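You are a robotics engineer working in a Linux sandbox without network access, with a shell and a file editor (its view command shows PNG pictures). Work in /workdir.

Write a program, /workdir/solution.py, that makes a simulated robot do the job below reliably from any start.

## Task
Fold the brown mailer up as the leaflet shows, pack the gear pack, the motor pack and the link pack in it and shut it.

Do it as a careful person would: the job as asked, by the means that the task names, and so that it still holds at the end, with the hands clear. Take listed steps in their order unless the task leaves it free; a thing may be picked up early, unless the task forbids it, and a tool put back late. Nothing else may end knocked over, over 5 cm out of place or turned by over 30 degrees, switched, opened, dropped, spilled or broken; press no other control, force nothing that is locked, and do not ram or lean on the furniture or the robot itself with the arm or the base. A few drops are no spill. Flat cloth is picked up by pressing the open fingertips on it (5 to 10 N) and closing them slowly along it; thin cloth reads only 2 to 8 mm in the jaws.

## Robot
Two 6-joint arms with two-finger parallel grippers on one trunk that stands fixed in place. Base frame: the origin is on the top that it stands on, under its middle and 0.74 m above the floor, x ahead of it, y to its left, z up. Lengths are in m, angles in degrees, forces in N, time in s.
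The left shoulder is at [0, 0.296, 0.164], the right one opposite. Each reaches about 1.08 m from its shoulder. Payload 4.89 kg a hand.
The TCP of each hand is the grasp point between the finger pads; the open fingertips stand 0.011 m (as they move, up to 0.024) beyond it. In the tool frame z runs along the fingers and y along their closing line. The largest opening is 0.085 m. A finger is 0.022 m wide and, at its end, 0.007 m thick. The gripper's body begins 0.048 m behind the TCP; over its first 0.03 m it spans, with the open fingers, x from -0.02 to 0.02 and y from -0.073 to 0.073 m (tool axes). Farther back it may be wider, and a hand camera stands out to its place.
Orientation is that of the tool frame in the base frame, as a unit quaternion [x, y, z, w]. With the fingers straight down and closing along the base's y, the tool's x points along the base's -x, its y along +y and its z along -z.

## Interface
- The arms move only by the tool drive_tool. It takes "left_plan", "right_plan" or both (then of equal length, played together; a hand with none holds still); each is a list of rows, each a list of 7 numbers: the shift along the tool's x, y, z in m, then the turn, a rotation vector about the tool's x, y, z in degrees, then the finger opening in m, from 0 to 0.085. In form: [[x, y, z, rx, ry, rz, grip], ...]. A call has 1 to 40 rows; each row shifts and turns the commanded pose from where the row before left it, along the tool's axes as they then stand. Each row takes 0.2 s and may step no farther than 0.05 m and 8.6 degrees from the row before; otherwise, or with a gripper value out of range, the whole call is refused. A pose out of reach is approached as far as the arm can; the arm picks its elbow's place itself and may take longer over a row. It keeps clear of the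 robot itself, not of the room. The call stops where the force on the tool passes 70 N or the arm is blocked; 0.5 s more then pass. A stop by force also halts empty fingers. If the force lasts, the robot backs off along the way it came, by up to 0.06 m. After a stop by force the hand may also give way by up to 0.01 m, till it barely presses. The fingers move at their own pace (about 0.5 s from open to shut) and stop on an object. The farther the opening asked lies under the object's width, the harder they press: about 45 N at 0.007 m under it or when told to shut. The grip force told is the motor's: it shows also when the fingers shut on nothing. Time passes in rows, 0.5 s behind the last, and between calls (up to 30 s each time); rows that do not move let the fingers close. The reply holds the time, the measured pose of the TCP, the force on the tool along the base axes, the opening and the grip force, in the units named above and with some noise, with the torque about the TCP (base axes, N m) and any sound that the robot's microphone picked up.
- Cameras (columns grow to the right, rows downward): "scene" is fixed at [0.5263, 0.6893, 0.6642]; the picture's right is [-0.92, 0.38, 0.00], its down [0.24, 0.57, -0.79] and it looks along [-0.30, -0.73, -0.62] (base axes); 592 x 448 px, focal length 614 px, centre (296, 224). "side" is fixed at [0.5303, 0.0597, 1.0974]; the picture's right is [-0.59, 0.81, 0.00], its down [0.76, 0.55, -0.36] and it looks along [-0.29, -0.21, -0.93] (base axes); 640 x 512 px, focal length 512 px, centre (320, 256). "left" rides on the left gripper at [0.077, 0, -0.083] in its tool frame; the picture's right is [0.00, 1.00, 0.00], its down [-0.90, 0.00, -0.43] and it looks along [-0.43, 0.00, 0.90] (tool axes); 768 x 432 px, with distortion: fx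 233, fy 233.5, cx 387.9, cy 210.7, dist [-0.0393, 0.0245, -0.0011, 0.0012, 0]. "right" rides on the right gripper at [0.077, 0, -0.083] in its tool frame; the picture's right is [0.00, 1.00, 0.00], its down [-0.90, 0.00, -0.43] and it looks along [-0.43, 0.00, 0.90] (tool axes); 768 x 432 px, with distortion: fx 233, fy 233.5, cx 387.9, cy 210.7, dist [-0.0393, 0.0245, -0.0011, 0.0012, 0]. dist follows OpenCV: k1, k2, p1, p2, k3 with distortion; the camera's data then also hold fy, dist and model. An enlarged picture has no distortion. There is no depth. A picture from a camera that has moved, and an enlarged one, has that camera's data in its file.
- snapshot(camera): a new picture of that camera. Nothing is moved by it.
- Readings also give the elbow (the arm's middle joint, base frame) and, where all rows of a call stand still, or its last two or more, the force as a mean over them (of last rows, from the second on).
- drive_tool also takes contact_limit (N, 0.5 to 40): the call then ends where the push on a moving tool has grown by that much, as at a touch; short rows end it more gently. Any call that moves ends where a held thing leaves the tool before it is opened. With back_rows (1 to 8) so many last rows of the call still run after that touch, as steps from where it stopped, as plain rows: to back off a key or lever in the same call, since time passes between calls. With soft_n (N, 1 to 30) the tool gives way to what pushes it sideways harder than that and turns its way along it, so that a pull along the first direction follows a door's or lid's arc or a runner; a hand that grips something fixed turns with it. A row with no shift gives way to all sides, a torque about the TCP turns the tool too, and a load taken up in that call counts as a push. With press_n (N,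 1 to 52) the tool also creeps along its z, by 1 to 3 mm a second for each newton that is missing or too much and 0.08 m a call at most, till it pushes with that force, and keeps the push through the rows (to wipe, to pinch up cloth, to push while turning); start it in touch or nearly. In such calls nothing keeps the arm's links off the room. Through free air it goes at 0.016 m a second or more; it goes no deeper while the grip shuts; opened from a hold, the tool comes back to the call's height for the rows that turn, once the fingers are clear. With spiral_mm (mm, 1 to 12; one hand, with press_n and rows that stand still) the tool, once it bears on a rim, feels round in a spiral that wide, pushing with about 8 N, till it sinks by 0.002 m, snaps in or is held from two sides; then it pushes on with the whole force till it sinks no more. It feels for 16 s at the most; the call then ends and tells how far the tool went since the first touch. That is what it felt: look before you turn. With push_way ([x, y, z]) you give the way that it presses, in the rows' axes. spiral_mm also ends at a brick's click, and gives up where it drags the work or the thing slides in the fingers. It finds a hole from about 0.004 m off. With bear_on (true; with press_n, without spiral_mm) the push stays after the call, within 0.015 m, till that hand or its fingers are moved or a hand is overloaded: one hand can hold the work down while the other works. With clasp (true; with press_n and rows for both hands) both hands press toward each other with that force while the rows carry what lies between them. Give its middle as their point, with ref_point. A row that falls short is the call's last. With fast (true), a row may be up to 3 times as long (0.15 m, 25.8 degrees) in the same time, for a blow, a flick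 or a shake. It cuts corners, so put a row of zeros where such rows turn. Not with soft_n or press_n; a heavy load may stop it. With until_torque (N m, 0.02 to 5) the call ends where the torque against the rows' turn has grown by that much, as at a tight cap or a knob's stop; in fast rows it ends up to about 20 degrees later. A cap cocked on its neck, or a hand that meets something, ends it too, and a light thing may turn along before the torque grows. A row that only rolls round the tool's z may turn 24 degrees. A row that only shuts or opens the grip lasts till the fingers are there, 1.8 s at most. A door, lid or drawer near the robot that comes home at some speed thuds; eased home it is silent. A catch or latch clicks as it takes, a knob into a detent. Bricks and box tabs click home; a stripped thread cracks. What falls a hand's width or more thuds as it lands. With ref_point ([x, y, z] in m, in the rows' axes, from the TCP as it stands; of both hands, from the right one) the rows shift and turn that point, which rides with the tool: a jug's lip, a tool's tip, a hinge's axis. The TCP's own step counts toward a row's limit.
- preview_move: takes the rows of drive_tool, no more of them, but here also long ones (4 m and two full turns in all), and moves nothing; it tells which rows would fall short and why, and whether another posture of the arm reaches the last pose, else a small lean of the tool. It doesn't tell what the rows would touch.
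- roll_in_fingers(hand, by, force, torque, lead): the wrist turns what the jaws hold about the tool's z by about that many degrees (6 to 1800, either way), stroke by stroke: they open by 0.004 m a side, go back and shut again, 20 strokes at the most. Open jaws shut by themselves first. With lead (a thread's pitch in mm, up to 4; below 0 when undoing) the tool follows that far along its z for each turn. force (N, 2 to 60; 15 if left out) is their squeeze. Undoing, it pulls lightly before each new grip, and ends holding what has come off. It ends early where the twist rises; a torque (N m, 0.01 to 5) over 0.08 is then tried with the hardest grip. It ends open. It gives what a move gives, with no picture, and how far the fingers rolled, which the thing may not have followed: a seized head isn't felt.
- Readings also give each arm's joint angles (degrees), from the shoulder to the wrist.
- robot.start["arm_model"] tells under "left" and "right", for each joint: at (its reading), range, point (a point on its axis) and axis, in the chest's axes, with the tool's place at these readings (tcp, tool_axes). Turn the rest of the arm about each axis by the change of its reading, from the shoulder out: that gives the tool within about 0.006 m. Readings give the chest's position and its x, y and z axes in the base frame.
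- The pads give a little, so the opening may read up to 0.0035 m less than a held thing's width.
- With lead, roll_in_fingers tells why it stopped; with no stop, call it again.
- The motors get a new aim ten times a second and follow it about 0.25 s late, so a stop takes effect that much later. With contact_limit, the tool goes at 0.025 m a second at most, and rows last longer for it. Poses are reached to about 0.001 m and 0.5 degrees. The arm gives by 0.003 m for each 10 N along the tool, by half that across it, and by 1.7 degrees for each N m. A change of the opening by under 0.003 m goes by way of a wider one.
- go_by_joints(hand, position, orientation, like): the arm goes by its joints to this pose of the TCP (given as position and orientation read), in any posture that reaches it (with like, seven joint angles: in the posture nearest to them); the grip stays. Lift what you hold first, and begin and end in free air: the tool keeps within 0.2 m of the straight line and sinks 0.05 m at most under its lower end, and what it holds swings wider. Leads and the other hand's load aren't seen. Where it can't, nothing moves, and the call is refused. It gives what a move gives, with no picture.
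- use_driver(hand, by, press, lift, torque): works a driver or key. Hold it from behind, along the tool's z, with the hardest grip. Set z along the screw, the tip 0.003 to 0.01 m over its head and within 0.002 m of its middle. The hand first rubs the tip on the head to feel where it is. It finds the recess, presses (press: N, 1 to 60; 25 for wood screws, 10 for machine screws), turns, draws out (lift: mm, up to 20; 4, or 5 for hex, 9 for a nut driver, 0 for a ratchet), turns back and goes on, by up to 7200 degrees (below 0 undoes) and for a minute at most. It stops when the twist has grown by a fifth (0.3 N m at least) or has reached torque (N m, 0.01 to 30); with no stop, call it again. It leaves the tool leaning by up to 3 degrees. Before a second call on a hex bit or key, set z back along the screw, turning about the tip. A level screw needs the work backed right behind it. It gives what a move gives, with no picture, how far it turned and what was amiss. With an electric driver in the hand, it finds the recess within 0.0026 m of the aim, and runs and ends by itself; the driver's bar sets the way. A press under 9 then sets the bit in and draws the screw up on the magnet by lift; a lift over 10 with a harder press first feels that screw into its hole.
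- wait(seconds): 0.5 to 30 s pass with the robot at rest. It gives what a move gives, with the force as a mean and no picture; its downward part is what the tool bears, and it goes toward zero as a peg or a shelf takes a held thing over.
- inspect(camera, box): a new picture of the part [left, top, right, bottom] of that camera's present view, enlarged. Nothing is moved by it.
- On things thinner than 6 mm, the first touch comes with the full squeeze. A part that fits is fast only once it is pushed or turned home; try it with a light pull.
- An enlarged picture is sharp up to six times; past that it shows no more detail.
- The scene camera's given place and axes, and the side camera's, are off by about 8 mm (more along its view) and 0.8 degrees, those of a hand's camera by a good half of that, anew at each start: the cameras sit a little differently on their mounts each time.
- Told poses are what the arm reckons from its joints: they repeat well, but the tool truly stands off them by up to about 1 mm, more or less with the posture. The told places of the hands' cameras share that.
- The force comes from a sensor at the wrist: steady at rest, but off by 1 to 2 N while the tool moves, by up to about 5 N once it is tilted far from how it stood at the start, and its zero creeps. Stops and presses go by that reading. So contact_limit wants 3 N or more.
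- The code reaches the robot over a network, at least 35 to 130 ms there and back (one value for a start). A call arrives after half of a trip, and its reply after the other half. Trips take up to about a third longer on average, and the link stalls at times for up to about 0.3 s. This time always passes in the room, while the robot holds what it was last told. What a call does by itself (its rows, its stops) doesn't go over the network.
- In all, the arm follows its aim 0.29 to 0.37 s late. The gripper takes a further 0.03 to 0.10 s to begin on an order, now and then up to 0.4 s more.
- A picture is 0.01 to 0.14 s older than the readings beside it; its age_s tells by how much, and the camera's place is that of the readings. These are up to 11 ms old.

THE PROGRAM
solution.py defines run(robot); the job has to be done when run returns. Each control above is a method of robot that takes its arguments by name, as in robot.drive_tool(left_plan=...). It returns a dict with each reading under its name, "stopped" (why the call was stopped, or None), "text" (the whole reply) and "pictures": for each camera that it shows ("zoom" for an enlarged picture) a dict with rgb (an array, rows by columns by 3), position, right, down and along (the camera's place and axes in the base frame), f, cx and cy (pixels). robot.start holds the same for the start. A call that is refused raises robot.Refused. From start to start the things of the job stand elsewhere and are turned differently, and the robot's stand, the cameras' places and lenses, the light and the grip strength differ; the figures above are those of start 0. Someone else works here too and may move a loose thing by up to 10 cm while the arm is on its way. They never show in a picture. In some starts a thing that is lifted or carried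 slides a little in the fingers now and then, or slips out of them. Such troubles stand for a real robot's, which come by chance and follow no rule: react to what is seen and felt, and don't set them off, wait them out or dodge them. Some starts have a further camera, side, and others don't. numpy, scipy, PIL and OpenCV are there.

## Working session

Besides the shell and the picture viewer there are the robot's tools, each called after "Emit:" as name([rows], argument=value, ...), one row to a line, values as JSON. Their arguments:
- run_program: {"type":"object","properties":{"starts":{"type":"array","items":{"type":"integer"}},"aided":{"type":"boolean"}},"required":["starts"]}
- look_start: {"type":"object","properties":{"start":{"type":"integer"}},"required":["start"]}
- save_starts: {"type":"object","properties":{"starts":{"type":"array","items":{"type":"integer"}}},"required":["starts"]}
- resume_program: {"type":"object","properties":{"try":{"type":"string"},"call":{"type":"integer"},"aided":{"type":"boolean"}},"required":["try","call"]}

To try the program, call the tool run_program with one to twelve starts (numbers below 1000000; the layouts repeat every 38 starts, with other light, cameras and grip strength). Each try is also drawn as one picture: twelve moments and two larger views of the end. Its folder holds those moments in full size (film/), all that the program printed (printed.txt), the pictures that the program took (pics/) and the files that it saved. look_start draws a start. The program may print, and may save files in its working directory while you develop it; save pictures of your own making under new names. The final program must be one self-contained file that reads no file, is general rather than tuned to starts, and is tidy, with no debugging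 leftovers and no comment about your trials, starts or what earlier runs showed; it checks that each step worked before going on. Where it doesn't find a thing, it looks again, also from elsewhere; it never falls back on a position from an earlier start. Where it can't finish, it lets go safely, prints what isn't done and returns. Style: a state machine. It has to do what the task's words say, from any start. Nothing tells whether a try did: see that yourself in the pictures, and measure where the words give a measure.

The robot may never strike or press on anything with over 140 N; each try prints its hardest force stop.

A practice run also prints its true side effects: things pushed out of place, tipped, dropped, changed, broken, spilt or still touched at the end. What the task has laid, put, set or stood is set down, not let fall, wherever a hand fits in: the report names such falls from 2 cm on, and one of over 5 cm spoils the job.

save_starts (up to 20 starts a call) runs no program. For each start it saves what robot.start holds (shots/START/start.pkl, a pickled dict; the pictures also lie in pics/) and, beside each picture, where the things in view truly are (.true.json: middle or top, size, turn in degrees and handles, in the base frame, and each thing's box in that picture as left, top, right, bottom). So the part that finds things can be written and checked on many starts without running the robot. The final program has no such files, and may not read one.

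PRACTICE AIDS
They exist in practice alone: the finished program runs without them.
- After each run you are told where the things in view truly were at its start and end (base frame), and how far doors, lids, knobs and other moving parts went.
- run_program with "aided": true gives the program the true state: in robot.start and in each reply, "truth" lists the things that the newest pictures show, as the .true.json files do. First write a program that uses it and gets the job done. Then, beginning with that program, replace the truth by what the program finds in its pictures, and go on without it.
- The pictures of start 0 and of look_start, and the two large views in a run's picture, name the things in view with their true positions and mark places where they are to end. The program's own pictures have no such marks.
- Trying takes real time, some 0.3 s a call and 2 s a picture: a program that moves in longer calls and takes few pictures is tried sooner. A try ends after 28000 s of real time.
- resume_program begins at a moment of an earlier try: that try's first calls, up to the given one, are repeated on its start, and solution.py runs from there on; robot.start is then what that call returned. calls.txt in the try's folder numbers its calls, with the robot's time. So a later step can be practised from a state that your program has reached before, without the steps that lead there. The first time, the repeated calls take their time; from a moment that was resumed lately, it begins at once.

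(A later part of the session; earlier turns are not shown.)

View /tmp/a.png

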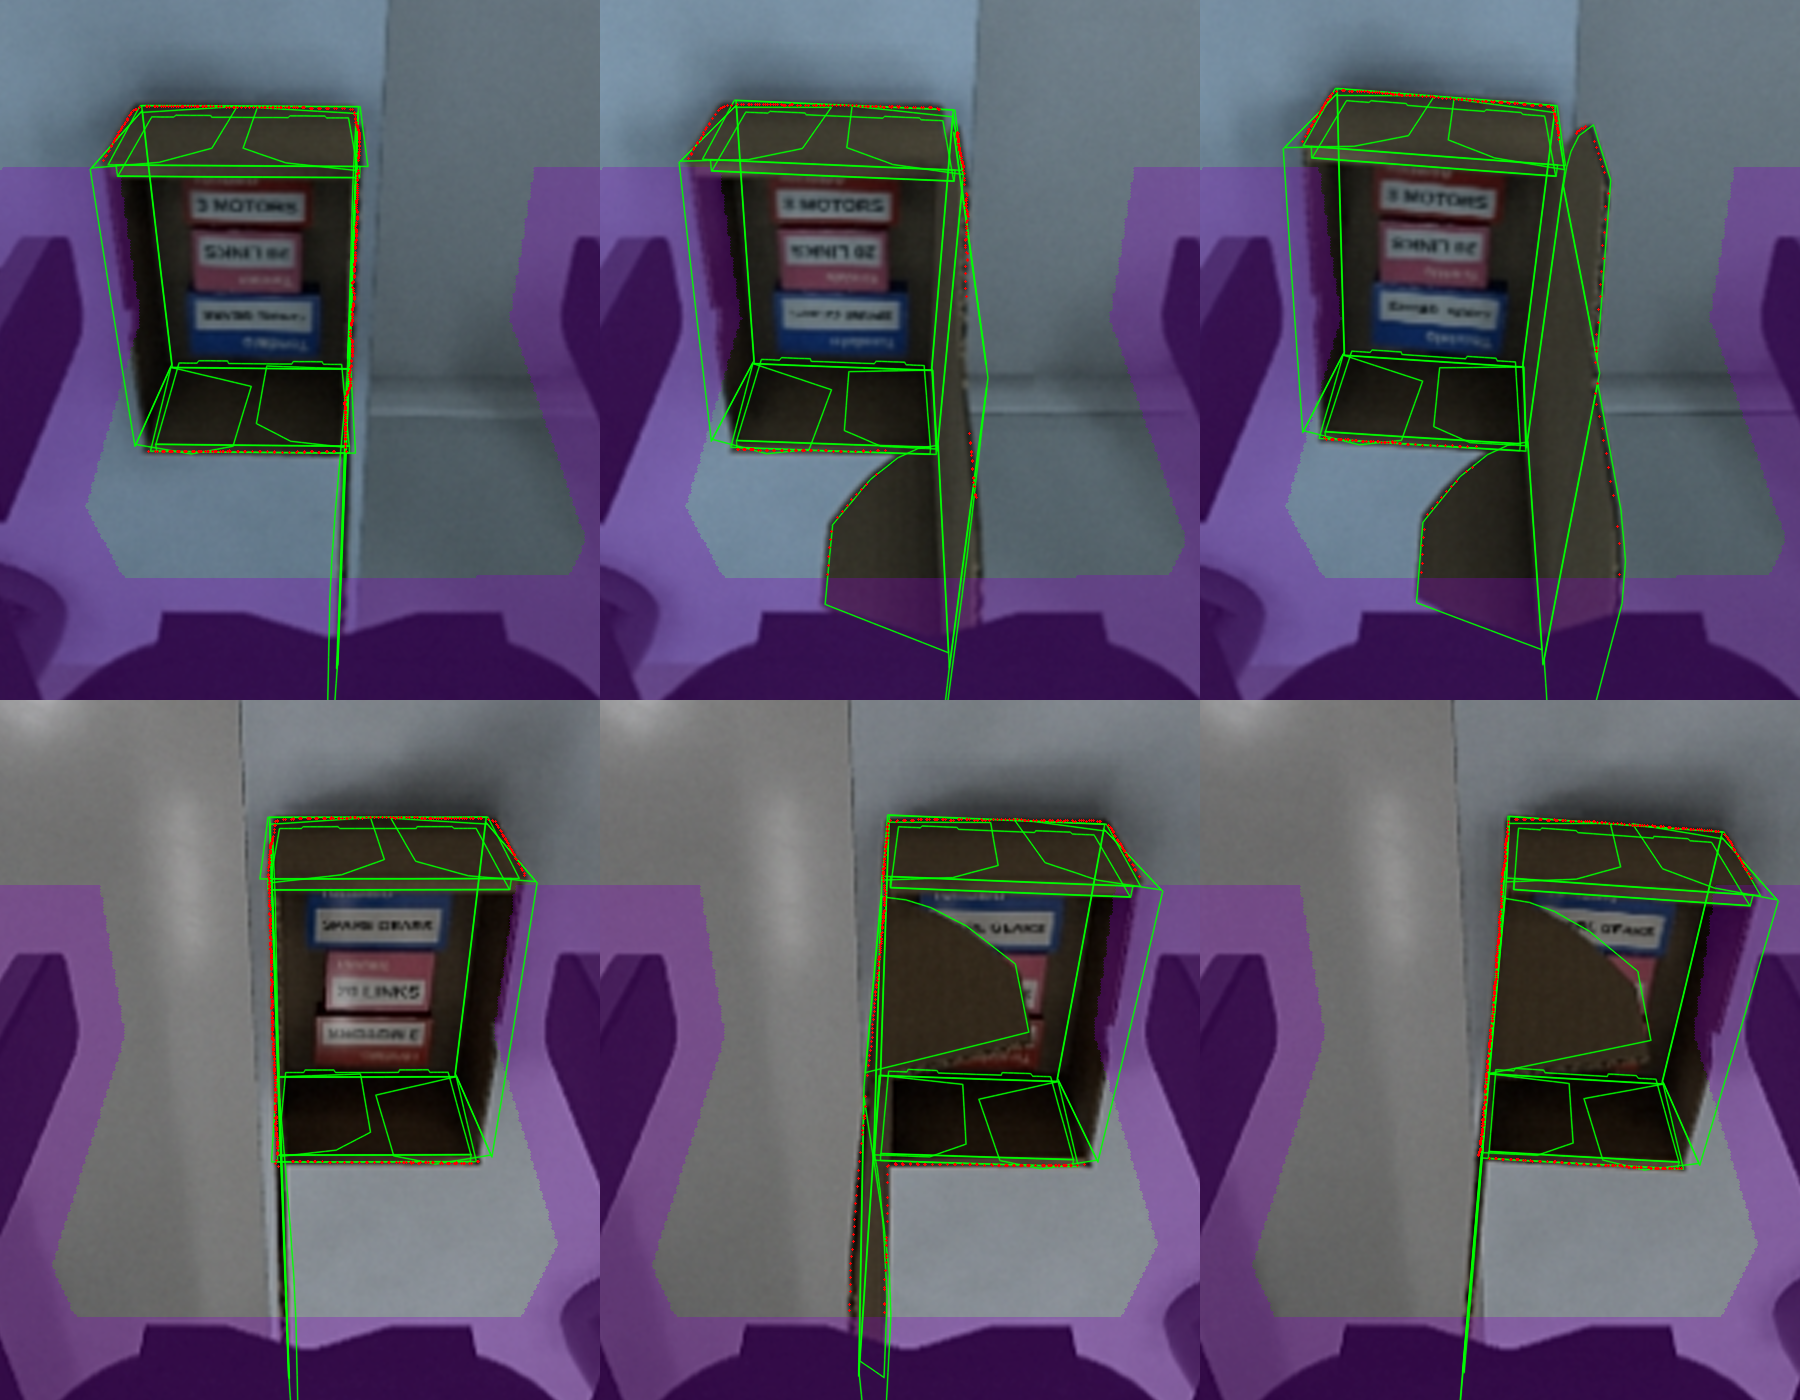

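```bash
cd /workdir && cat dev/parts/c_model.py; grep -n "LATCHED\|back_stop\|leave_back\|lies_behind" dev/parts/e_tight.py dev/parts/f_packs.py; sed -n '/def back_stop/,$p' dev/parts/e_tight.py
```

```text
# ---------------------------------------------------------------- the things

HALF_LENGTH, HALF_WIDTH, DEPTH, CARD = 108.3, 66.5, 73.0, 3.0
LID_LENGTH = 129.0
STRIP, LATCHED = ('outer', 'ridge', 'inner'), 90
PACKS = {'gear': vec(90, 55, 16), 'link': vec(70, 48, 16), 'motor': vec(80, 44, 17)}

Panel = namedtuple('Panel', 'parent hinge axis outline')
Bend = namedtuple('Bend', 'crease expected least', defaults=[-180])


def blank():
    """The panels of the flat blank, each after the one that it hangs on."""
    def mirrored(half):
        return half + [(-x, y) for x, y in reversed(half)]

    def strip(side, half):
        return [(side * x, y) for y, x in mirrored([(y, x) for x, y in half])]

    panels = {'floor': (None, (0, 0), X, mirrored([(108.3, -66.5), (108.3, 66.5)]))}
    for end in SIGNS:
        panels['wall', end] = 'floor', (0, end * 66.5), end * X, mirrored([(105, end * 66.5), (105, end * 139.5)])
    panels['lid'] = ('wall', 1), (0, 139.5), X, mirrored([(97, 139.5), (97, 268.5)])
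    panels['tuck'] = 'lid', (0, 268.5), X, mirrored([(92, 268.5), (92, 318), (87, 330), (75, 335)])
    for side in SIGNS:
        axis = -side * Y
        for end in SIGNS:
            panels['ear', side, end] = ('wall', end), (side * 105, 0), axis, [
                (side * x, end * y) for x, y in ((105, 69.5), (167, 69.5), (167, 122), (142, 135), (105, 138))]
        panels['outer', side] = 'floor', (side * 108.3, 0), axis, strip(side, [(108.3, 67.5), (181.3, 67.5)])
        panels['ridge', side] = ('outer', side), (side * 181.3, 0), axis, strip(side, [(181.3, 63.4), (188, 63.4)])
        panels['inner', side] = ('ridge', side), (side * 188, 0), axis, strip(
            side, [(188, 63.2), (259, 60.5), (259, 47), (261.5, 46), (261.5, 24.5), (259, 23.5)])
        panels['wing', side] = 'lid', (side * 97, 0), axis, [
            (side * x, y) for x, y in ((97, 141.5), (110, 144), (123, 151), (140, 166.6), (160.5, 196),
                                       (160.5, 239.5), (97, 262))]
    return {name: Panel(parent, vec(*hinge, CARD / 2), axis, np.c_[outline, np.full(len(outline), CARD / 2)])
            for name, (parent, hinge, axis, outline) in panels.items()}


PANELS = blank()


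def unfold(angles):
    """The turn and shift that take each panel from the flat blank to its place at these angles."""
    places = {None: (np.eye(3), np.zeros(3))}
    turns = Rotation.from_rotvec([panel.axis * angles.get(name, 0) for name, panel in PANELS.items()], degrees=True)
    for (name, panel), turn in zip(PANELS.items(), turns.as_matrix()):
        R, t = places[panel.parent]
        places[name] = R @ turn, t + R @ (panel.hinge - turn @ panel.hinge)
    return [places[name] for name in PANELS]


def mailer_shape(angles):
    """The corners of each panel in the mailer's frame."""
    return [panel.outline @ R.T + t for panel, (R, t) in zip(PANELS.values(), unfold(angles))]


def block(size):
    """The corners of a block that stands over the origin."""
    return np.array(list(product((-0.5, 0.5), (-0.5, 0.5), (0, 1)))) * size


def rim_points(spacing=5):
    """Points along the rims of the flat blank: their panel's number, their place and the rim's way."""
    rims = [(number, a + (b - a) * share, unit(b - a))
            for number, panel in enumerate(PANELS.values())
            for a, b in zip(panel.outline, np.roll(panel.outline, 1, axis=0))
            for share in np.linspace(0, 1, int(np.linalg.norm(b - a) / spacing) + 2)[1:-1]]
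    return tuple(map(np.array, zip(*rims)))


dev/parts/e_tight.py:85:    def back_stop(self, side):
dev/parts/e_tight.py:90:    def leave_back(self, side):
    def back_stop(self, side):
        """There is no room behind the mailer, so it is held by a side wall, with the hand clear of the lid."""
        hold = self.box.pose((side * 106, 10, 76), -Y, 30, (side * 45, 0), jaw=-side * X)
        self.hold_down(self.hand(side), hold, 28)

    def leave_back(self, side):
        """Draw the hand straight back."""
        rig, hand = self.rig, self.hand(side)
        rig.take_stock(hand)
        rig.move(hand, shifted(rig.aim[hand], -180 * rig.aim[hand].R[:, 2]), speed=150)
```

```bash
cd /workdir && cat dev/parts/f_packs.py; python3 - <<'E'
def seq(r):
    L=[l.split() for l in open(f'runs/{r}/calls.txt')]
    out=[];cur=[];t0=0;first=None
    for n,t,_,k,*_r in L+[[0,0,0,'snapshot']]:
        t=float(t)
        if k=='snapshot':
            if cur: out.append(f'[{first}] '+' '.join(cur)); cur=[]
        else:
            if not cur: first=f'{n} @{t0:.0f}'
            cur.append((k[0] if k!='drive_tool' else '')+f'{t-t0:.1f}')
        t0=t
    return out
print('\n'.join(seq('056_start493')[-25:-12]))
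E
```

```text
# ---------------------------------------------------------------- the packs

class Grasp(namedtuple('Grasp', 'hand camera lean width point', defaults=[np.zeros(3)])):
    """A hold on a pack, given in the pack's frame. With no width it is a touch on its top."""

    @property
    def tilt(self):
        return np.linalg.norm(self.lean)

    def pose(self, place):
        height = (2 if self.width else 16) + 11 * sin(self.tilt)
        return place.pose(self.point + height * Z, self.camera, self.width, self.lean[:2])

    def hover(self, place):
        pose = self.pose(place)
        return shifted(pose, 35 * Z - 60 * pose.R[:, 2])._replace(grip=85)

    def fingers(self, place):
        """The points on the table that the open fingers reach out to."""
        return place.to_base([along * self.camera + finger * (self.width / 2 + 20) * np.cross(Z, self.camera)
                              for along in (-14, 14) for finger in SIGNS])

    def body(self, place):
        """Points round the hand and its camera."""
        pose = self.pose(place)
        return np.vstack([*gripper_shape(pose), pose.p + pose.R @ (100, 0, -96)])

    def key(self, name):
        return name, self.hand, *self.lean, *self.camera, *self.point

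    @property
    def fits_in(self):
        """Whether the hand can go into the mailer with this hold."""
        return self.tilt <= 20 and self.camera[0] != 0


class Clearance:
    """How far points on the table are from the nearest of some solids."""

    def __init__(self, solids):
        free = np.ones((600, 600), np.uint8)
        for solid in solids:
            cv2.fillConvexPoly(free, cv2.convexHull(self.cells(solid)), 0)
        self.gap = 3 * cv2.distanceTransform(free, cv2.DIST_L2, 5).clip(0, 600)

    @staticmethod
    def cells(points):
        return np.clip(points[:, :2] / 3 + 300.5, 0, 599).astype(np.int32)

    def __call__(self, points):
        return self.gap[tuple(self.cells(points).T[::-1])].min()


class Packer:
    """Picks packs up and sets them down, on the table or in the mailer."""

    CARRY_HEIGHT = 135
    # Where the packs lie along the mailer: side by side, clear of the lid's wings.
    BERTHS = {'gear': 52, 'motor': -58, 'link': -5.5}

    def __init__(self, rig, eyes):
        self.rig, self.eyes = rig, eyes
        self.held, self.failed = None, set()
        self.resting = {hand: arm.links(arm.inverse(rest_pose(hand))) for hand, arm in rig.arms.items()}

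    def reaches(self, grasp, place):
        arm, hover, joints = self.rig.arms[grasp.hand], grasp.hover(place), None
        for pose in (grasp.pose(place), hover, shifted(hover, max(self.CARRY_HEIGHT - hover.p[2], 0) * Z)):
            joints = arm.inverse(pose, joints)
            if arm.room(joints, min(pose.grip + 20, 85)) < arm.ROOM:
                return False
            links = arm.links(joints)
            if links[8][0][2] < 40 or min(segment_gap(a, b) for a in links[2:]
                                          for b in self.resting[other(grasp.hand)]) < arm.ROOM + 12:
                return False
        return True

    def neighbours(self, name):
        return [place.to_base(block(PACKS[pack])) for pack, place in self.eyes.packs.items() if place and pack != name]

    def panels(self, height):
        """The panels of the mailer that stand higher than this."""
        return [self.eyes.box.to_base(panel) for panel in mailer_shape(self.eyes.angles) if max(panel[:, 2]) > height]

    def grasps(self, name, place):
        """The holds that reach a pack, the more upright ones and those of the nearer hand first."""
        length, width, _ = PACKS[name]
        holds = [Grasp(hand, sign * way, sign * tilt * way, across) for way, across in ((X, width), (Y, length))
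                 for hand, sign, tilt in product(HANDS, SIGNS, range(-60, 61, 10)) if across < 75]
        holds.sort(key=lambda hold: abs(hold.lean @ hold.camera + 2) + 45 * (hold.width > width)
                   + 25 * (FLANK[hold.hand] * place.origin[1] < 0))
        free = Clearance(self.neighbours(name))
        return self.feasible(name, place, [hold for hold in holds if free(hold.fingers(place)) > 0])

    def feasible(self, name, place, holds):
        free = Clearance(self.panels(25))
        return (hold for hold in holds
                if hold.key(name) not in self.failed and free(hold.body(place)) > 0 and self.reaches(hold, place))

    def on_table(self, points):
        return np.all(np.abs(points[:, :2]) < (min(self.eyes.edge, 460) - 15, 480))

    def parking(self, name, solids):
        """A hold on a pack, and a place for it on the table that is clear of the solids; or None."""
        place, free, corners = self.eyes.packs[name], Clearance(solids + self.neighbours(name)), block(PACKS[name])
        spots = [Frame(x, y, yaw) for x, y, _ in grid((150, 430), (-450, 451), 25) for yaw in range(0, 360, 45)]
        spots = [spot for spot in spots if free(spot.to_base(corners)) > 24 and self.on_table(spot.to_base(corners))]
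        spots.sort(key=lambda spot: np.linalg.norm(spot.origin - place.origin) / 3
                   - min(self.from_feet(spot), 330) - min(free(spot.to_base(corners)), 50))
        for grasp in self.grasps(name, place):
            near = [spot for spot in spots if FLANK[grasp.hand] * spot.origin[1] > 0]
            far = [spot for spot in spots if FLANK[grasp.hand] * spot.origin[1] < 0]
            for spot in [spot for spot in near[:60] + far[:60] if free(grasp.fingers(spot)) > 6]:
                if self.reaches(grasp, spot):
                    return grasp, spot
        return None

    def from_feet(self, place):
        return min(np.linalg.norm((place.origin - arm.points[0])[:2]) for arm in self.rig.arms.values())

    def dragging(self, name):
        """For a pack that no hold reaches: a touch on it, and a place out in the open to draw it to."""
        place, corners = self.eyes.packs[name], block(PACKS[name])
        free = Clearance(self.neighbours(name) + self.panels(0))
        ways = [rot(Z, angle) @ X for angle in range(0, 360, 30)]
        spots = [Frame(*(place.origin + 90 * way)[:2], place.yaw) for way in ways
                 if min(free(place.to_base(corners) + length * way) for length in (30, 60, 90)) > 6]
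        spots.sort(key=lambda spot: -self.from_feet(spot) - spot.origin[0] / 3)
        # The middle of its top is best; where no finger gets there, a point near its rim will do.
        for point in np.array(list(product((0, 1, -1), (0, 1, -1), [0]))) * (PACKS[name] / 2 - 11):
            touches = [Grasp(hand, rot(Z, angle) @ way, tilt * way, 0, point)
                       for tilt, angle, way, hand in product((20, 35, 50, 62), (90, -90, 180), ways, HANDS)]
            for spot, touch in product(spots[:4], self.feasible(name, place, touches)):
                if self.on_table(spot.to_base(corners / 2)) and self.reaches(touch, spot):
                    return touch, spot
        self.failed.clear()
        raise Trouble(f'there is no way to move the {name} pack')

    def approach(self, name, grasp):
        """Look at a pack from close by; False if it no longer lies where it was."""
        rig, eyes, before = self.rig, self.eyes, self.eyes.packs[name]
        rig.make_way(grasp.hand)
        self.failed.add(grasp.key(name))
        rig.travel({grasp.hand: grasp.hover(before)}, self.CARRY_HEIGHT)
        place = eyes.packs[name] = find_pack(eyes.look(grasp.hand), name, eyes.table())
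        return bool(place) and np.linalg.norm(place.origin - before.origin) < 12 and abs(self.align(name, before)) < 10

    def align(self, name, before):
        """Give a pack's frame the heading that is nearer to an earlier one; how far it has turned since."""
        place = self.eyes.packs[name]
        turn = wrap(place.yaw - before.yaw, 180)
        self.eyes.packs[name] = Frame(*place.origin[:2], before.yaw + turn)
        return turn

    def pick(self, name, grasp):
        rig, hand, place = self.rig, grasp.hand, self.eyes.packs[name]
        pose = grasp.pose(place)._replace(grip=min(grasp.width + 20, 85))
        self.eyes.packs[name] = None
        rig.move(hand, blend(pose, grasp.hover(place), 0.3)._replace(grip=pose.grip), speed=150)
        blocked = rig.move(hand, pose, speed=25, contact_limit=8)
        if not blocked:
            rig.move(hand, pose._replace(grip=grasp.width - 7), rest=1)
        if blocked or abs(rig.pose(hand).grip - grasp.width + 1) > 3.5:
            rig.move(hand, rig.aim[hand]._replace(grip=pose.grip), grasp.hover(place)._replace(grip=pose.grip))
            raise Trouble(f'the fingers did not close on the {name} pack')
        self.held = grasp, place
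        self.failed.clear()
        rig.loaded.add(hand)
        rig.move(hand, shifted(rig.aim[hand], 12 * Z), grasp.hover(place)._replace(grip=rig.aim[hand].grip))

    def draw(self, hand, pose, stroke):
        """Feel down toward a pose for a pack's top, and draw the pack along with the fingertips."""
        if self.rig.move(hand, shifted(pose, -8 * Z), speed=10, contact_limit=4):
            self.rig.press(hand, 8, stroke)

    def drag(self, name, touch, spot):
        rig, hand, pose = self.rig, touch.hand, touch.pose(self.eyes.packs[name])
        rig.move(hand, shifted(pose, 10 * Z), rest=1)
        self.draw(hand, pose, touch.pose(spot).p - pose.p)
        rig.move(hand, shifted(rig.aim[hand], 15 * Z), touch.hover(spot))

    def stray(self):
        """A point on a pack that lies where a wing or the tuck flap comes down, and the way off that wall."""
        for cells, (way, limit) in product(self.eyes.contents.values(), ((X, 91), (-X, 91), (Y, 56))):
            over = cells[cells @ way < -limit]
            if len(over) > 3:
                return cells[np.linalg.norm(cells - over[len(over) // 2], axis=1) < 55].mean(axis=0), way
        return None

    def nudge(self, hand, point, way):
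        x, y = np.clip(point[:2], (-75, -42), (75, 42))
        pose = self.eyes.box.pose((x, y, point[2]), -Y, 0, (np.copysign(12, x) - 0.36 * x, 0))
        self.rig.travel({hand: shifted(pose, 65 * Z)}, self.CARRY_HEIGHT)
        self.draw(hand, pose, self.eyes.box.R @ way * 18)
        self.rig.move(hand, shifted(self.rig.aim[hand], 90 * Z))

    def set_down(self, pose, clear, leeway=18):
        """Lower the pack till it touches or reaches the pose, and open the fingers by `clear` on each side."""
        rig, grasp = self.rig, self.held[0]
        hand, pose = grasp.hand, pose._replace(grip=rig.aim[grasp.hand].grip)
        rig.move(hand, shifted(pose, (leeway + 8) * Z), speed=70)
        if rig.pose(hand).grip < grasp.width - 4.5:
            raise Trouble('the pack has slipped out of the fingers')
        rig.move(hand, pose, speed=15, contact_limit=4)
        if rig.pose(hand).p[2] > pose.p[2] + 7:
            # A pack that has swung in the fingers touches early; in a lighter grip it turns till it lies flat.
            rig.move(hand, pose._replace(grip=grasp.width - 3), speed=15, contact_limit=12)
        if rig.pose(hand).p[2] > pose.p[2] + leeway:
            raise Trouble('something is in the way of the pack')
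        rig.loaded.clear()
        self.held = None
        rig.move(hand, shifted(rig.aim[hand], 0.5 * Z)._replace(grip=min(grasp.width + 2 * clear, 85)), rest=1)

    def put(self, spot):
        rig, grasp = self.rig, self.held[0]
        hand, hover = grasp.hand, grasp.hover(spot)
        rig.travel({hand: hover._replace(grip=rig.aim[hand].grip)}, self.CARRY_HEIGHT)
        self.set_down(shifted(grasp.pose(spot), -2 * Z), 7)
        rig.move(hand, shifted(rig.aim[hand], 12 * Z), hover._replace(grip=rig.aim[hand].grip))

    def berth(self, name):
        """Where along the mailer a pack goes, and whether on top of others: only if no place is free."""
        length, width, _ = PACKS[name]
        taken = np.vstack(list(self.eyes.contents.values()))
        places = [self.BERTHS[name] + shift for shift in sorted(range(-120, 121, 2), key=abs)]
        places = [x for x in places if abs(x) + width / 2 < 85]
        under = np.array([np.all(np.abs(taken[:, :2] - (x, 5)) < (width / 2 + 1, length / 2), axis=1).sum()
                          for x in places])
        return (places[np.argmax(under < 5)], False) if under.min() < 5 else (places[np.argmax(under)], True)

    def stow(self, x, on_top):
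        """Lay the pack across the mailer.

        Near a side wall the hand leans inward to clear that. In the middle there is no room for
        the fingers between the packs, so they stop just over the neighbours.
        """
        rig, box, grasp = self.rig, self.eyes.box, self.held[0]
        hand, side = grasp.hand, np.sign(x) * (abs(x) > 30)
        berth = Frame(*box.to_base((x, 5, 0))[:2], box.yaw - 90 * grasp.camera[0])
        pose = shifted(grasp.pose(berth), (CARD - 2 if side else CARD + 16) * Z)
        pose = box.swung(pose, (x - side * grasp.width / 2, 0, CARD), -14 * side, Y)
        rig.travel({hand: shifted(pose, 95 * Z)._replace(grip=rig.aim[hand].grip)}, self.CARRY_HEIGHT)
        self.set_down(pose, 4, 38 if on_top else 18)
        rig.move(hand, shifted(rig.aim[hand], 110 * Z))


[158 @320] 1.9 2.6 1.2 1.8 1.5 1.3 2.0 2.2 1.2 1.1 1.0 1.2 1.2 1.1 1.2 3.4 1.2 2.0 2.8 1.6 2.5 1.2 1.2 3.0 1.1 2.5 3.6 5.2 2.3 1.1 1.4 2.2
[192 @381] 1.2 1.0 1.0 1.0 2.2
[199 @388] 2.0 2.6 1.2 1.7 1.6 1.1 2.0 2.3 1.0 1.0 3.2 1.8 1.1 1.2 3.0 1.1 1.8 3.6 5.2 2.4 1.0 1.4 2.2
[224 @433] 1.7 1.0 8.0 2.4 2.7 1.9 3.1 2.2 2.0 1.2 1.8 1.1 1.2 1.7 1.4 1.8 1.6 1.0 1.6 1.0 1.3 3.0
[248 @478] 1.7 1.1 1.8 2.0 1.8 3.2 2.2 1.0 2.0 1.2 1.9 1.1 1.2 1.5 1.4 1.8 1.8 1.6 1.5 1.0 3.0
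[271 @514] 2.3 2.6
[274 @520] 2.8
[276 @522] 1.4 2.0 0.9 0.9 1.0 1.2 2.0 4.8
[286 @537] 2.3 2.6
[289 @542] 3.4
[292 @545] 1.7 2.6
[295 @550] 1.4 2.0 1.3 2.0 5.6 1.8 2.6 1.4 2.0 2.3
[306 @572] 2.6
```

```bash
cd /workdir && ls dev/parts && wc -l dev/parts/*.py && diff -rq dev/parts dev/parts_056; cat dev/build; cat dev/parts/c_sight.py
```

```text
a_head.py
b_rig.py
c_model.py
c_sight.py
d_fold.py
e_lid.py
e_tight.py
f_packs.py
g_job.py
z_run.py
  150 dev/parts/a_head.py
  300 dev/parts/b_rig.py
   72 dev/parts/c_model.py
  349 dev/parts/c_sight.py
  379 dev/parts/d_fold.py
  116 dev/parts/e_lid.py
   96 dev/parts/e_tight.py
  246 dev/parts/f_packs.py
  244 dev/parts/g_job.py
    2 dev/parts/z_run.py
 1954 total
#!/bin/bash
# dev/build [experiment file]: without one, the final program
cd /workdir
if [ -n "$1" ]; then cat dev/parts/[a-h]_*.py dev/aid.py "$1" > solution.py; else cat dev/parts/*.py > solution.py; fi
python3 -m py_compile solution.py && wc -l solution.py; rm -rf __pycache__
# ---------------------------------------------------------------- sight

def grid(xs, ys, spacing, height=0):
    x, y = np.meshgrid(np.arange(*xs, spacing), np.arange(*ys, spacing))
    return np.c_[x.ravel(), y.ravel(), np.full(x.size, height)].astype(float)


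class Camera:
    """What has been learnt of a camera: the table's colour in it and the error of its mount."""

    def __init__(self):
        self.white, self.mount = None, np.zeros(6)


class View:
    """One picture. Its colours are log ratios: `warm` is nil on the table, `rosy` on table and card."""

    def __init__(self, picture, camera, hand=None):
        self.camera = camera
        self.position = np.array(picture['position']) * 1000
        self.axes = np.array([picture[key] for key in ('right', 'down', 'along')])
        self.focal = vec(picture['f'], picture.get('fy') or picture['f'])
        self.centre = vec(picture['cx'], picture['cy']) - 0.5
        self.dist = np.zeros(5) if picture.get('dist') is None else picture['dist']
        rgb = cv2.GaussianBlur(np.asarray(picture['rgb'], np.float32), (0, 0), 0.7)
        self.size = rgb.shape[:2]
        if camera.white is None:
            seen = self.sample(rgb, grid((100, 350), (-460, 460), 10))
            pale = seen[seen.min(axis=1) > 0.78 * np.percentile(seen.min(axis=1), 90)]
            camera.white = np.median(pale / pale.mean(axis=1)[:, None], axis=0) if len(pale) else np.ones(3)
        red, green, blue = np.moveaxis(np.log(rgb / camera.white.astype(np.float32) + 4), 2, 0)
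        self.warm, self.rosy = red - blue, 0.59 * red + 0.41 * blue - green
        self.lit = red > np.log(62)
        self.hidden = (red < np.log(50)) & (np.abs(self.warm) < 0.3) & (self.rosy < 0.15)
        self.hidden = cv2.morphologyEx(self.hidden.astype(np.uint8), cv2.MORPH_OPEN, np.ones((5, 5))) > 0
        if hand is not None:
            self.hidden |= self.paint(gripper_shape(hand)) > 0

    def project(self, points):
        """Columns and rows of points in the base frame."""
        mount = self.camera.mount
        seen = ((points - self.position) @ self.axes.T - mount[:3]) @ cv2.Rodrigues(np.radians(mount[3:]))[0]
        x, y = (seen[:, :2] / np.maximum(seen[:, 2:], 1)).T
        r2 = np.minimum(x * x + y * y, 5)
        k1, k2, p1, p2, k3 = self.dist
        swell = 1 + r2 * (k1 + r2 * (k2 + r2 * k3)) + 2 * np.clip(p1 * y + p2 * x, -0.1, 0.1)
        return np.c_[x * swell + p2 * r2, y * swell + p1 * r2] * self.focal + self.centre

    def sample(self, image, points):
        """The values of an image at points in the base frame; zero out of view."""
        column, row = np.rint(self.project(points)).astype(int).T
        inside = (row >= 0) & (row < self.size[0]) & (column >= 0) & (column < self.size[1])
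        return (image[row * inside, column * inside].T * inside).T

    def paint(self, solids):
        """The pixels that these convex solids cover."""
        canvas = np.zeros(self.size, np.uint8)
        corners = np.rint(8 * np.clip(self.project(np.vstack(solids)), -3000, 3000)).astype(np.int32)
        for part in np.split(corners, np.cumsum([len(solid) for solid in solids[:-1]], dtype=int)):
            cv2.fillConvexPoly(canvas, cv2.convexHull(part), 1, shift=3)
        return canvas

    def votes(self, thing):
        """For each pixel: 1 where a thing shows, -1 where it does not and 0 where it could be hidden."""
        if thing == 'mailer':
            shows = (self.warm > 0.3) & (np.abs(self.rosy) < 0.11)
        elif thing == 'gear':
            shows = filled((self.warm < -0.3) & (self.rosy > -0.03 - 0.12 * self.warm ** 2) & (self.rosy < 0.11))
        else:
            weight = np.clip(self.rosy - 0.2, 0, 0.2) * ~self.hidden
            pink = cv2.GaussianBlur((self.rosy - 0.625 * self.warm) * weight, (0, 0), 5) > 0
            hue = {'link': pink, 'motor': ~pink, 'either': True}[thing]
            shows = filled((self.rosy > 0.11) & self.lit & ~self.hidden & hue)
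        return np.where(self.hidden, 0, np.where(shows, 1, -1)).astype(np.int8)


def filled(mask):
    """The larger patches of a mask with their hollows filled: a pack's colour runs round a white label."""
    whole = np.zeros(mask.shape, np.uint8)
    for patch in cv2.findContours(mask.astype(np.uint8), cv2.RETR_EXTERNAL, cv2.CHAIN_APPROX_SIMPLE)[0]:
        if cv2.contourArea(patch) > 40:
            cv2.fillConvexPoly(whole, cv2.convexHull(patch), 1)
    return whole > 0


def gripper_shape(pose):
    """Solids round the fingers and the palm, a little too large."""
    half, reach = pose.grip / 2, finger_reach(pose.grip)
    tip = [(17, half - 6, reach + 7), (17, half + 14, reach + 7),
           (19, half - 6, reach - 42), (19, half + 24, reach - 38)]
    link = [(22, half - 6, reach - 42), (22, half + 36, reach - 42), (24, 80, -70), (24, 4, -72)]
    palm = [(24, 0, -56), (24, 34, -56), (24, 34, -75), (24, 0, -75)]
    return [np.array([(flank * x, finger * y, z) for x, y, z in part for flank in SIGNS]) @ pose.R.T + pose.p
            for part in (tip, link, palm) for finger in SIGNS]


def agreement(polls, frame, shape):
    """The sum of the votes under a shape's outline, over pairs of a view and its votes."""
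    solids = [frame.to_base(solid) for solid in shape]
    return sum(cv2.sumElems(view.paint(solids).view(np.int8) * votes)[0] for view, votes in polls)


def climb(polls, frame, shape, steps, radius):
    """Shift and turn a shape, by ever smaller steps, to where it agrees best with the votes."""
    place = vec(*frame.origin[:2], frame.yaw)
    best = agreement(polls, frame, shape)
    for step in steps:
        moved = True
        while moved:
            moved = False
            for way, sign in product(np.diag((step, step, np.degrees(step / radius))), SIGNS):
                score = agreement(polls, Frame(*place + sign * way), shape)
                if score > best:
                    best, place, moved = score, place + sign * way, True
    return Frame(*place), best


class OutlineFit:
    """Fits the mailer's place, the angles of its creases and the cameras' mounts to its outline."""

    NUMBER, POINT, WAY = rim_points()

    def __init__(self, views, frame, angles, slack, cameras=()):
        self.views, self.angles, self.creases, self.cameras = views, dict(angles), list(slack), cameras
        self.start = np.concatenate([(*frame.origin[:2], frame.yaw), [angles.get(name, 0) for name in slack],
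                                     *[camera.mount for camera in cameras]])
        self.spread = np.concatenate([(20, 20, 10), list(slack.values()), *[(6, 6, 6, 1, 1, 1)] * len(cameras)])
        values = self.start.copy()
        for reach in (9, 6, 4, 3, 3):
            self._adopt(values)
            matches = [self._match(view, reach) for view in views]
            miss = self._miss(matches, values)
            slopes = np.column_stack([(self._miss(matches, values + 0.05 * way) - miss) / 0.05
                                      for way in np.eye(len(values))])
            step = np.zeros(len(values))
            for _ in range(8):
                weights = 0.2 / (1 + ((miss + slopes @ step) / (reach / 5)) ** 2)
                step = np.linalg.solve(slopes.T * weights @ slopes + np.diag(self.spread ** -2.0),
                                       (self.start - values) / self.spread ** 2 - slopes.T * weights @ miss)
            values += step
        self.share = np.sum(np.abs(self._miss(matches, values)) < 1.5) / max(sum(match[-1] for match in matches), 1)

    def _adopt(self, values):
        self.frame = Frame(*values[:3])
        self.angles.update(zip(self.creases, values[3:]))
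        for camera, mount in zip(self.cameras, values[3 + len(self.creases):].reshape(-1, 6)):
            camera.mount = mount.copy()
        self.turns, shifts = (np.array(part)[self.NUMBER] for part in zip(*unfold(self.angles)))
        self.points = self.frame.to_base(np.einsum('nij,nj->ni', self.turns, self.POINT) + shifts)

    def _match(self, view, reach):
        """Look across each rim that should stand against the background for the place where the card ends."""
        faces = self.turns[:, :, 2] @ self.frame.R.T
        skin = faces * CARD / 2 * np.sign(np.sum(faces * (view.position - self.points), axis=1))[:, None]
        at = view.project(self.points + skin)
        way = view.project(self.points + skin + np.einsum('nij,nj->ni', self.turns, self.WAY) @ self.frame.R.T) - at
        out = way[:, ::-1] * (1, -1) / (np.linalg.norm(way, axis=1)[:, None] + 1e-9)

        def across(image, offsets, beyond):
            where = at[:, None] + out[:, None] * np.reshape(offsets, (-1, 1))
            return map_coordinates(image.astype(np.float32), where.T[::-1], order=1, cval=beyond).T

        covered = across(view.paint([self.frame.to_base(solid) for solid in mailer_shape(self.angles)]),
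                         (-6, -3.5, 3.5, 6), 0) @ (1, 1, -1, -1)
        out *= np.sign(covered)[:, None]
        offsets = np.arange(-reach - 1.5, reach + 1.6, 0.5)
        due = (np.abs(covered) > 1.9) & (across(view.hidden, offsets, 1).max(axis=1) < 0.5)
        profile = across(np.clip(view.warm, 0, 0.55), offsets, 0)
        drop = profile[:, :-6] - profile[:, 6:]
        peak = np.argmax(drop, axis=1)
        found = due & (drop.max(axis=1) > 0.17) & (peak > 0) & (peak < drop.shape[1] - 1)
        hump = np.clip(drop - 0.7 * drop.max(axis=1)[:, None], 0, None)
        hump *= np.abs(np.arange(drop.shape[1]) - peak[:, None]) < 5
        edge = at + out * (hump @ offsets[3:-3] / (hump.sum(axis=1) + 1e-9))[:, None]
        return found, skin[found], edge[found], out[found], due.sum()

    def _miss(self, matches, values):
        self._adopt(values)
        return np.concatenate([np.sum((view.project(self.points[found] + skin) - edge) * out, axis=1)
                               for view, (found, skin, edge, out, _) in zip(self.views, matches)])


def find_mailer(views, angles, near=None):
    """The mailer's rough place: sought from `near`, or else all over the table."""
    polls, shape = [(view, view.votes('mailer')) for view in views], mailer_shape(angles)
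    if near is None:
        cells = grid((-50, 520), (-500, 500), 10, CARD)
        cells = cells[sum(view.sample(votes, cells) for view, votes in polls) > 0]
        if len(cells) < 100:
            raise Trouble('the mailer is not in sight')
        middle = np.mean([panel.mean(axis=0) for panel in shape], axis=0)
        near = max((Frame(*(cells.mean(axis=0) - rot(Z, yaw) @ middle)[:2], yaw) for yaw in range(-180, 180, 10)),
                   key=lambda frame: agreement(polls, frame, shape))
    return climb(polls, near, shape, (16, 8, 4, 2), 200)[0]


def find_angles(views, frame, expected, former):
    """The angles, after some creases were moved from `former`: those expected, unless others agree clearly better."""
    polls = [(view, view.votes('mailer')) for view in views]

    def best(angles, changes):
        def score(change):
            doubt = max((100 + abs(angle - angles[crease]) for crease, angle in change.items()), default=0)
            return agreement(polls, frame, mailer_shape(angles | change)) - doubt

        return angles | max([{}, *changes], key=score)

    found = best(expected, [former])
    for crease, was in former.items():
        low, high = sorted((was, expected[crease]))
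        found = best(found, [{crease: angle} for angle in np.arange(low - 20, high + 16, 4)
                             if abs(angle - found[crease]) > 17])
    return found


def find_pack(views, name, cells):
    """A pack's place on one of the cells, or None."""
    size = PACKS[name]
    polls, shape = [(view, view.votes(name)) for view in views], [block(size)]
    tally = np.array([view.sample(votes, cells + size[2] * Z) for view, votes in polls])
    cells = cells[2 * (tally > 0).sum(axis=0) > (tally < 0).sum(axis=0)]
    if len(cells) < 12:
        return None
    close = np.linalg.norm(cells[:, None] - cells, axis=2) < 50
    x, y, _ = cells[close[np.argmax(close.sum(axis=1))]].mean(axis=0)
    frame = max((Frame(x, y, yaw) for yaw in range(0, 180, 10)), key=lambda frame: agreement(polls, frame, shape))
    frame = climb(polls, frame, shape, (6, 3, 1.5, 0.6), 35)[0]
    for view, votes in polls:
        if agreement([(view, votes)], frame, shape) > 0.4 * view.paint([frame.to_base(shape[0])]).sum() > 60:
            return frame
    return None


def find_table_edge(views):
    """How far ahead the table ends; infinite where no edge shows."""
    xs, steps = np.arange(300, 580, 2), []
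    cells = grid((300, 580), (-480, 480), 2)
    for view in views:
        clear = view.sample(~view.hidden & (np.abs(view.warm) < 0.25), cells).reshape(-1, len(xs))
        warm = view.sample(view.warm, cells).reshape(-1, len(xs))
        steps.append(np.ma.array(warm[:, 6:] - warm[:, :-6], mask=~(clear[:, 6:] & clear[:, :-6])))
    step = np.convolve(np.ma.median(np.ma.vstack(steps), axis=0).filled(0), np.ones(5) / 5, 'same')
    return xs[np.argmax(step) + 3] if step.max() > 0.04 else np.inf


class Eyes:
    """Takes the pictures and keeps what they showed: the mailer's place and angles, the packs, the table."""

    # Where the left hand looks from: x, y, z and the bearing of its camera. The right hand mirrors it.
    SURVEY = ((430, 230, 280, 5), (300, 190, 250, 90), (330, 190, 220, 180))
    SEARCH = ((330, 330, 260, 180), (220, 130, 240, 135), (370, 480, 250, 150), (430, 230, 280, 5))
    CELL = 3

    def __init__(self, rig):
        self.rig, self.cameras = rig, defaultdict(Camera)
        self.views, self.box, self.edge = [], None, np.inf
        self.angles, self.packs, self.contents = dict.fromkeys(PANELS, 0), {}, {}

    def look(self, *names):
        return [View(self.rig.robot.snapshot(camera=name)['pictures'][name], self.cameras[name],
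                     self.rig.pose(name) if name in HANDS else None) for name in names]

    def look_from(self, x, y, z, camera, hands=HANDS, middle=0):
        """Take pictures from either side of a middle line; where that lies aside, only the farther hand follows it."""
        goals = {hand: ROOM.pose((x, flank * (y + min(flank * middle, 0)), z), rot(Z, flank * camera) @ X, 85)
                 for hand, flank in FLANK.items() if hand in hands}
        across = [hand for hand in hands if FLANK[hand] * self.rig.aim[hand].p[1] < -120]
        for group in filter(None, (across, hands)):
            self.rig.travel({hand: goals[hand] for hand in group}, max(z, *[self.rig.aim[hand].p[2] for hand in group]))
        return self.look(*hands)

    def survey(self):
        """Find everything. The flat blank, seen from several sides, also tells how the cameras sit."""
        self.rig.drive({hand: [self.rig.overhead(hand, self.rig.aim[hand], 330)] for hand in HANDS}, speed=200)
        self.views = views = [view for place in self.SURVEY for view in self.look_from(*place)]
        cameras = [self.cameras[hand] for hand in HANDS]
        fit = OutlineFit(views, find_mailer(views, self.angles), self.angles, {}, cameras)
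        if fit.share < 0.8:
            self.cameras.clear()
            raise Trouble('the pictures do not agree on where the mailer lies')
        self.box, self.edge = fit.frame, find_table_edge(views)
        self.packs = {name: find_pack(views, name, self.table()) for name in PACKS}

    def table(self):
        """The cells of the table, but for those between the mailer's walls."""
        cells = grid((-80, min(self.edge, 520)), (-660, 660), 5)
        if self.angles['wall', 1] < 45:
            return cells
        return cells[np.any(np.abs(self.box.to_local(cells)[:, :2]) > (HALF_LENGTH, HALF_WIDTH), axis=1)]

    def watch(self, *bends, hands=HANDS):
        """Look at the mailer from above, after these bends have been made."""
        expected = self.angles | {bend.crease: bend.expected for bend in bends}
        x, y, _ = self.box.origin
        lid_stands = 60 < expected['wall', 1] + expected['lid'] < 150
        place = (x + 45, 215, 290) if lid_stands else (max(x, 315) - 30, 180, 220)
        self.views = self.look_from(*place, 90, hands, np.clip(y, -60, 60))
        fit = self._fit(self.box, expected)
        if fit.share < 0.25:
            fit = self._fit(find_mailer(self.views, expected), expected)
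        former = {bend.crease: self.angles[bend.crease] for bend in bends}
        angles = find_angles(self.views, fit.frame, fit.angles, former)
        if angles != fit.angles:
            fit = self._fit(fit.frame, angles)
        if fit.share < 0.45:
            raise Trouble('the mailer does not look as it should')
        self.box, self.angles = fit.frame, fit.angles

    def confirm(self, hand):
        """Make sure that nobody has moved the mailer since the last look."""
        self.views = self.look(hand)
        if not self._fit(self.box, self.angles).frame.near(self.box, 7, 3):
            raise Trouble('the mailer has been moved')

    def _fit(self, frame, angles):
        """The better of two fits: one from where the mailer was, one from where it seems to be."""
        slack = {name: 6 for name, angle in angles.items()
                 if name != 'floor' and not (name[0] in STRIP and angle in (0, LATCHED))}
        fit, rough = OutlineFit(self.views, frame, angles, slack), find_mailer(self.views, angles, frame)
        if rough.near(fit.frame, 6, 3):
            return fit
        return max(fit, OutlineFit(self.views, rough, angles, slack), key=lambda fit: fit.share)

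    def search(self, name):
        """Find a pack on the table, from one place after another."""
        fixed = [camera for camera in self.rig.robot.start['pictures'] if camera not in HANDS]
        rounds = chain((self.look_from(*place) for place in self.SEARCH), map(self.look, fixed))
        for view in chain.from_iterable(rounds):
            self.packs[name] = find_pack([view], name, self.table())
            if self.packs[name]:
                return
        raise Trouble(f'the {name} pack is not in sight')

    def look_in(self, hand):
        """Look straight down into the mailer, and keep the cells of its floor on which packs show.

        In the shade of the walls, red and pink cannot be told apart.
        """
        self.rig.make_way(hand)
        self.rig.travel({hand: self.box.pose((0, 55, 150), -Y, 85)}, 160)
        view, cells = self.look(hand)[0], grid((-99, 100), (-63, 64), self.CELL, CARD + 16)
        self.contents = {kind: cells[view.sample(view.votes(kind), self.box.to_base(cells)) > 0]
                         for kind in ('gear', 'either')}

    def filling(self, name):
        """How much of the mailer's floor shows a pack's colour, in units of that pack's top."""
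        return len(self.contents[name if name == 'gear' else 'either']) * self.CELL ** 2 / PACKS[name][:2].prod()
```

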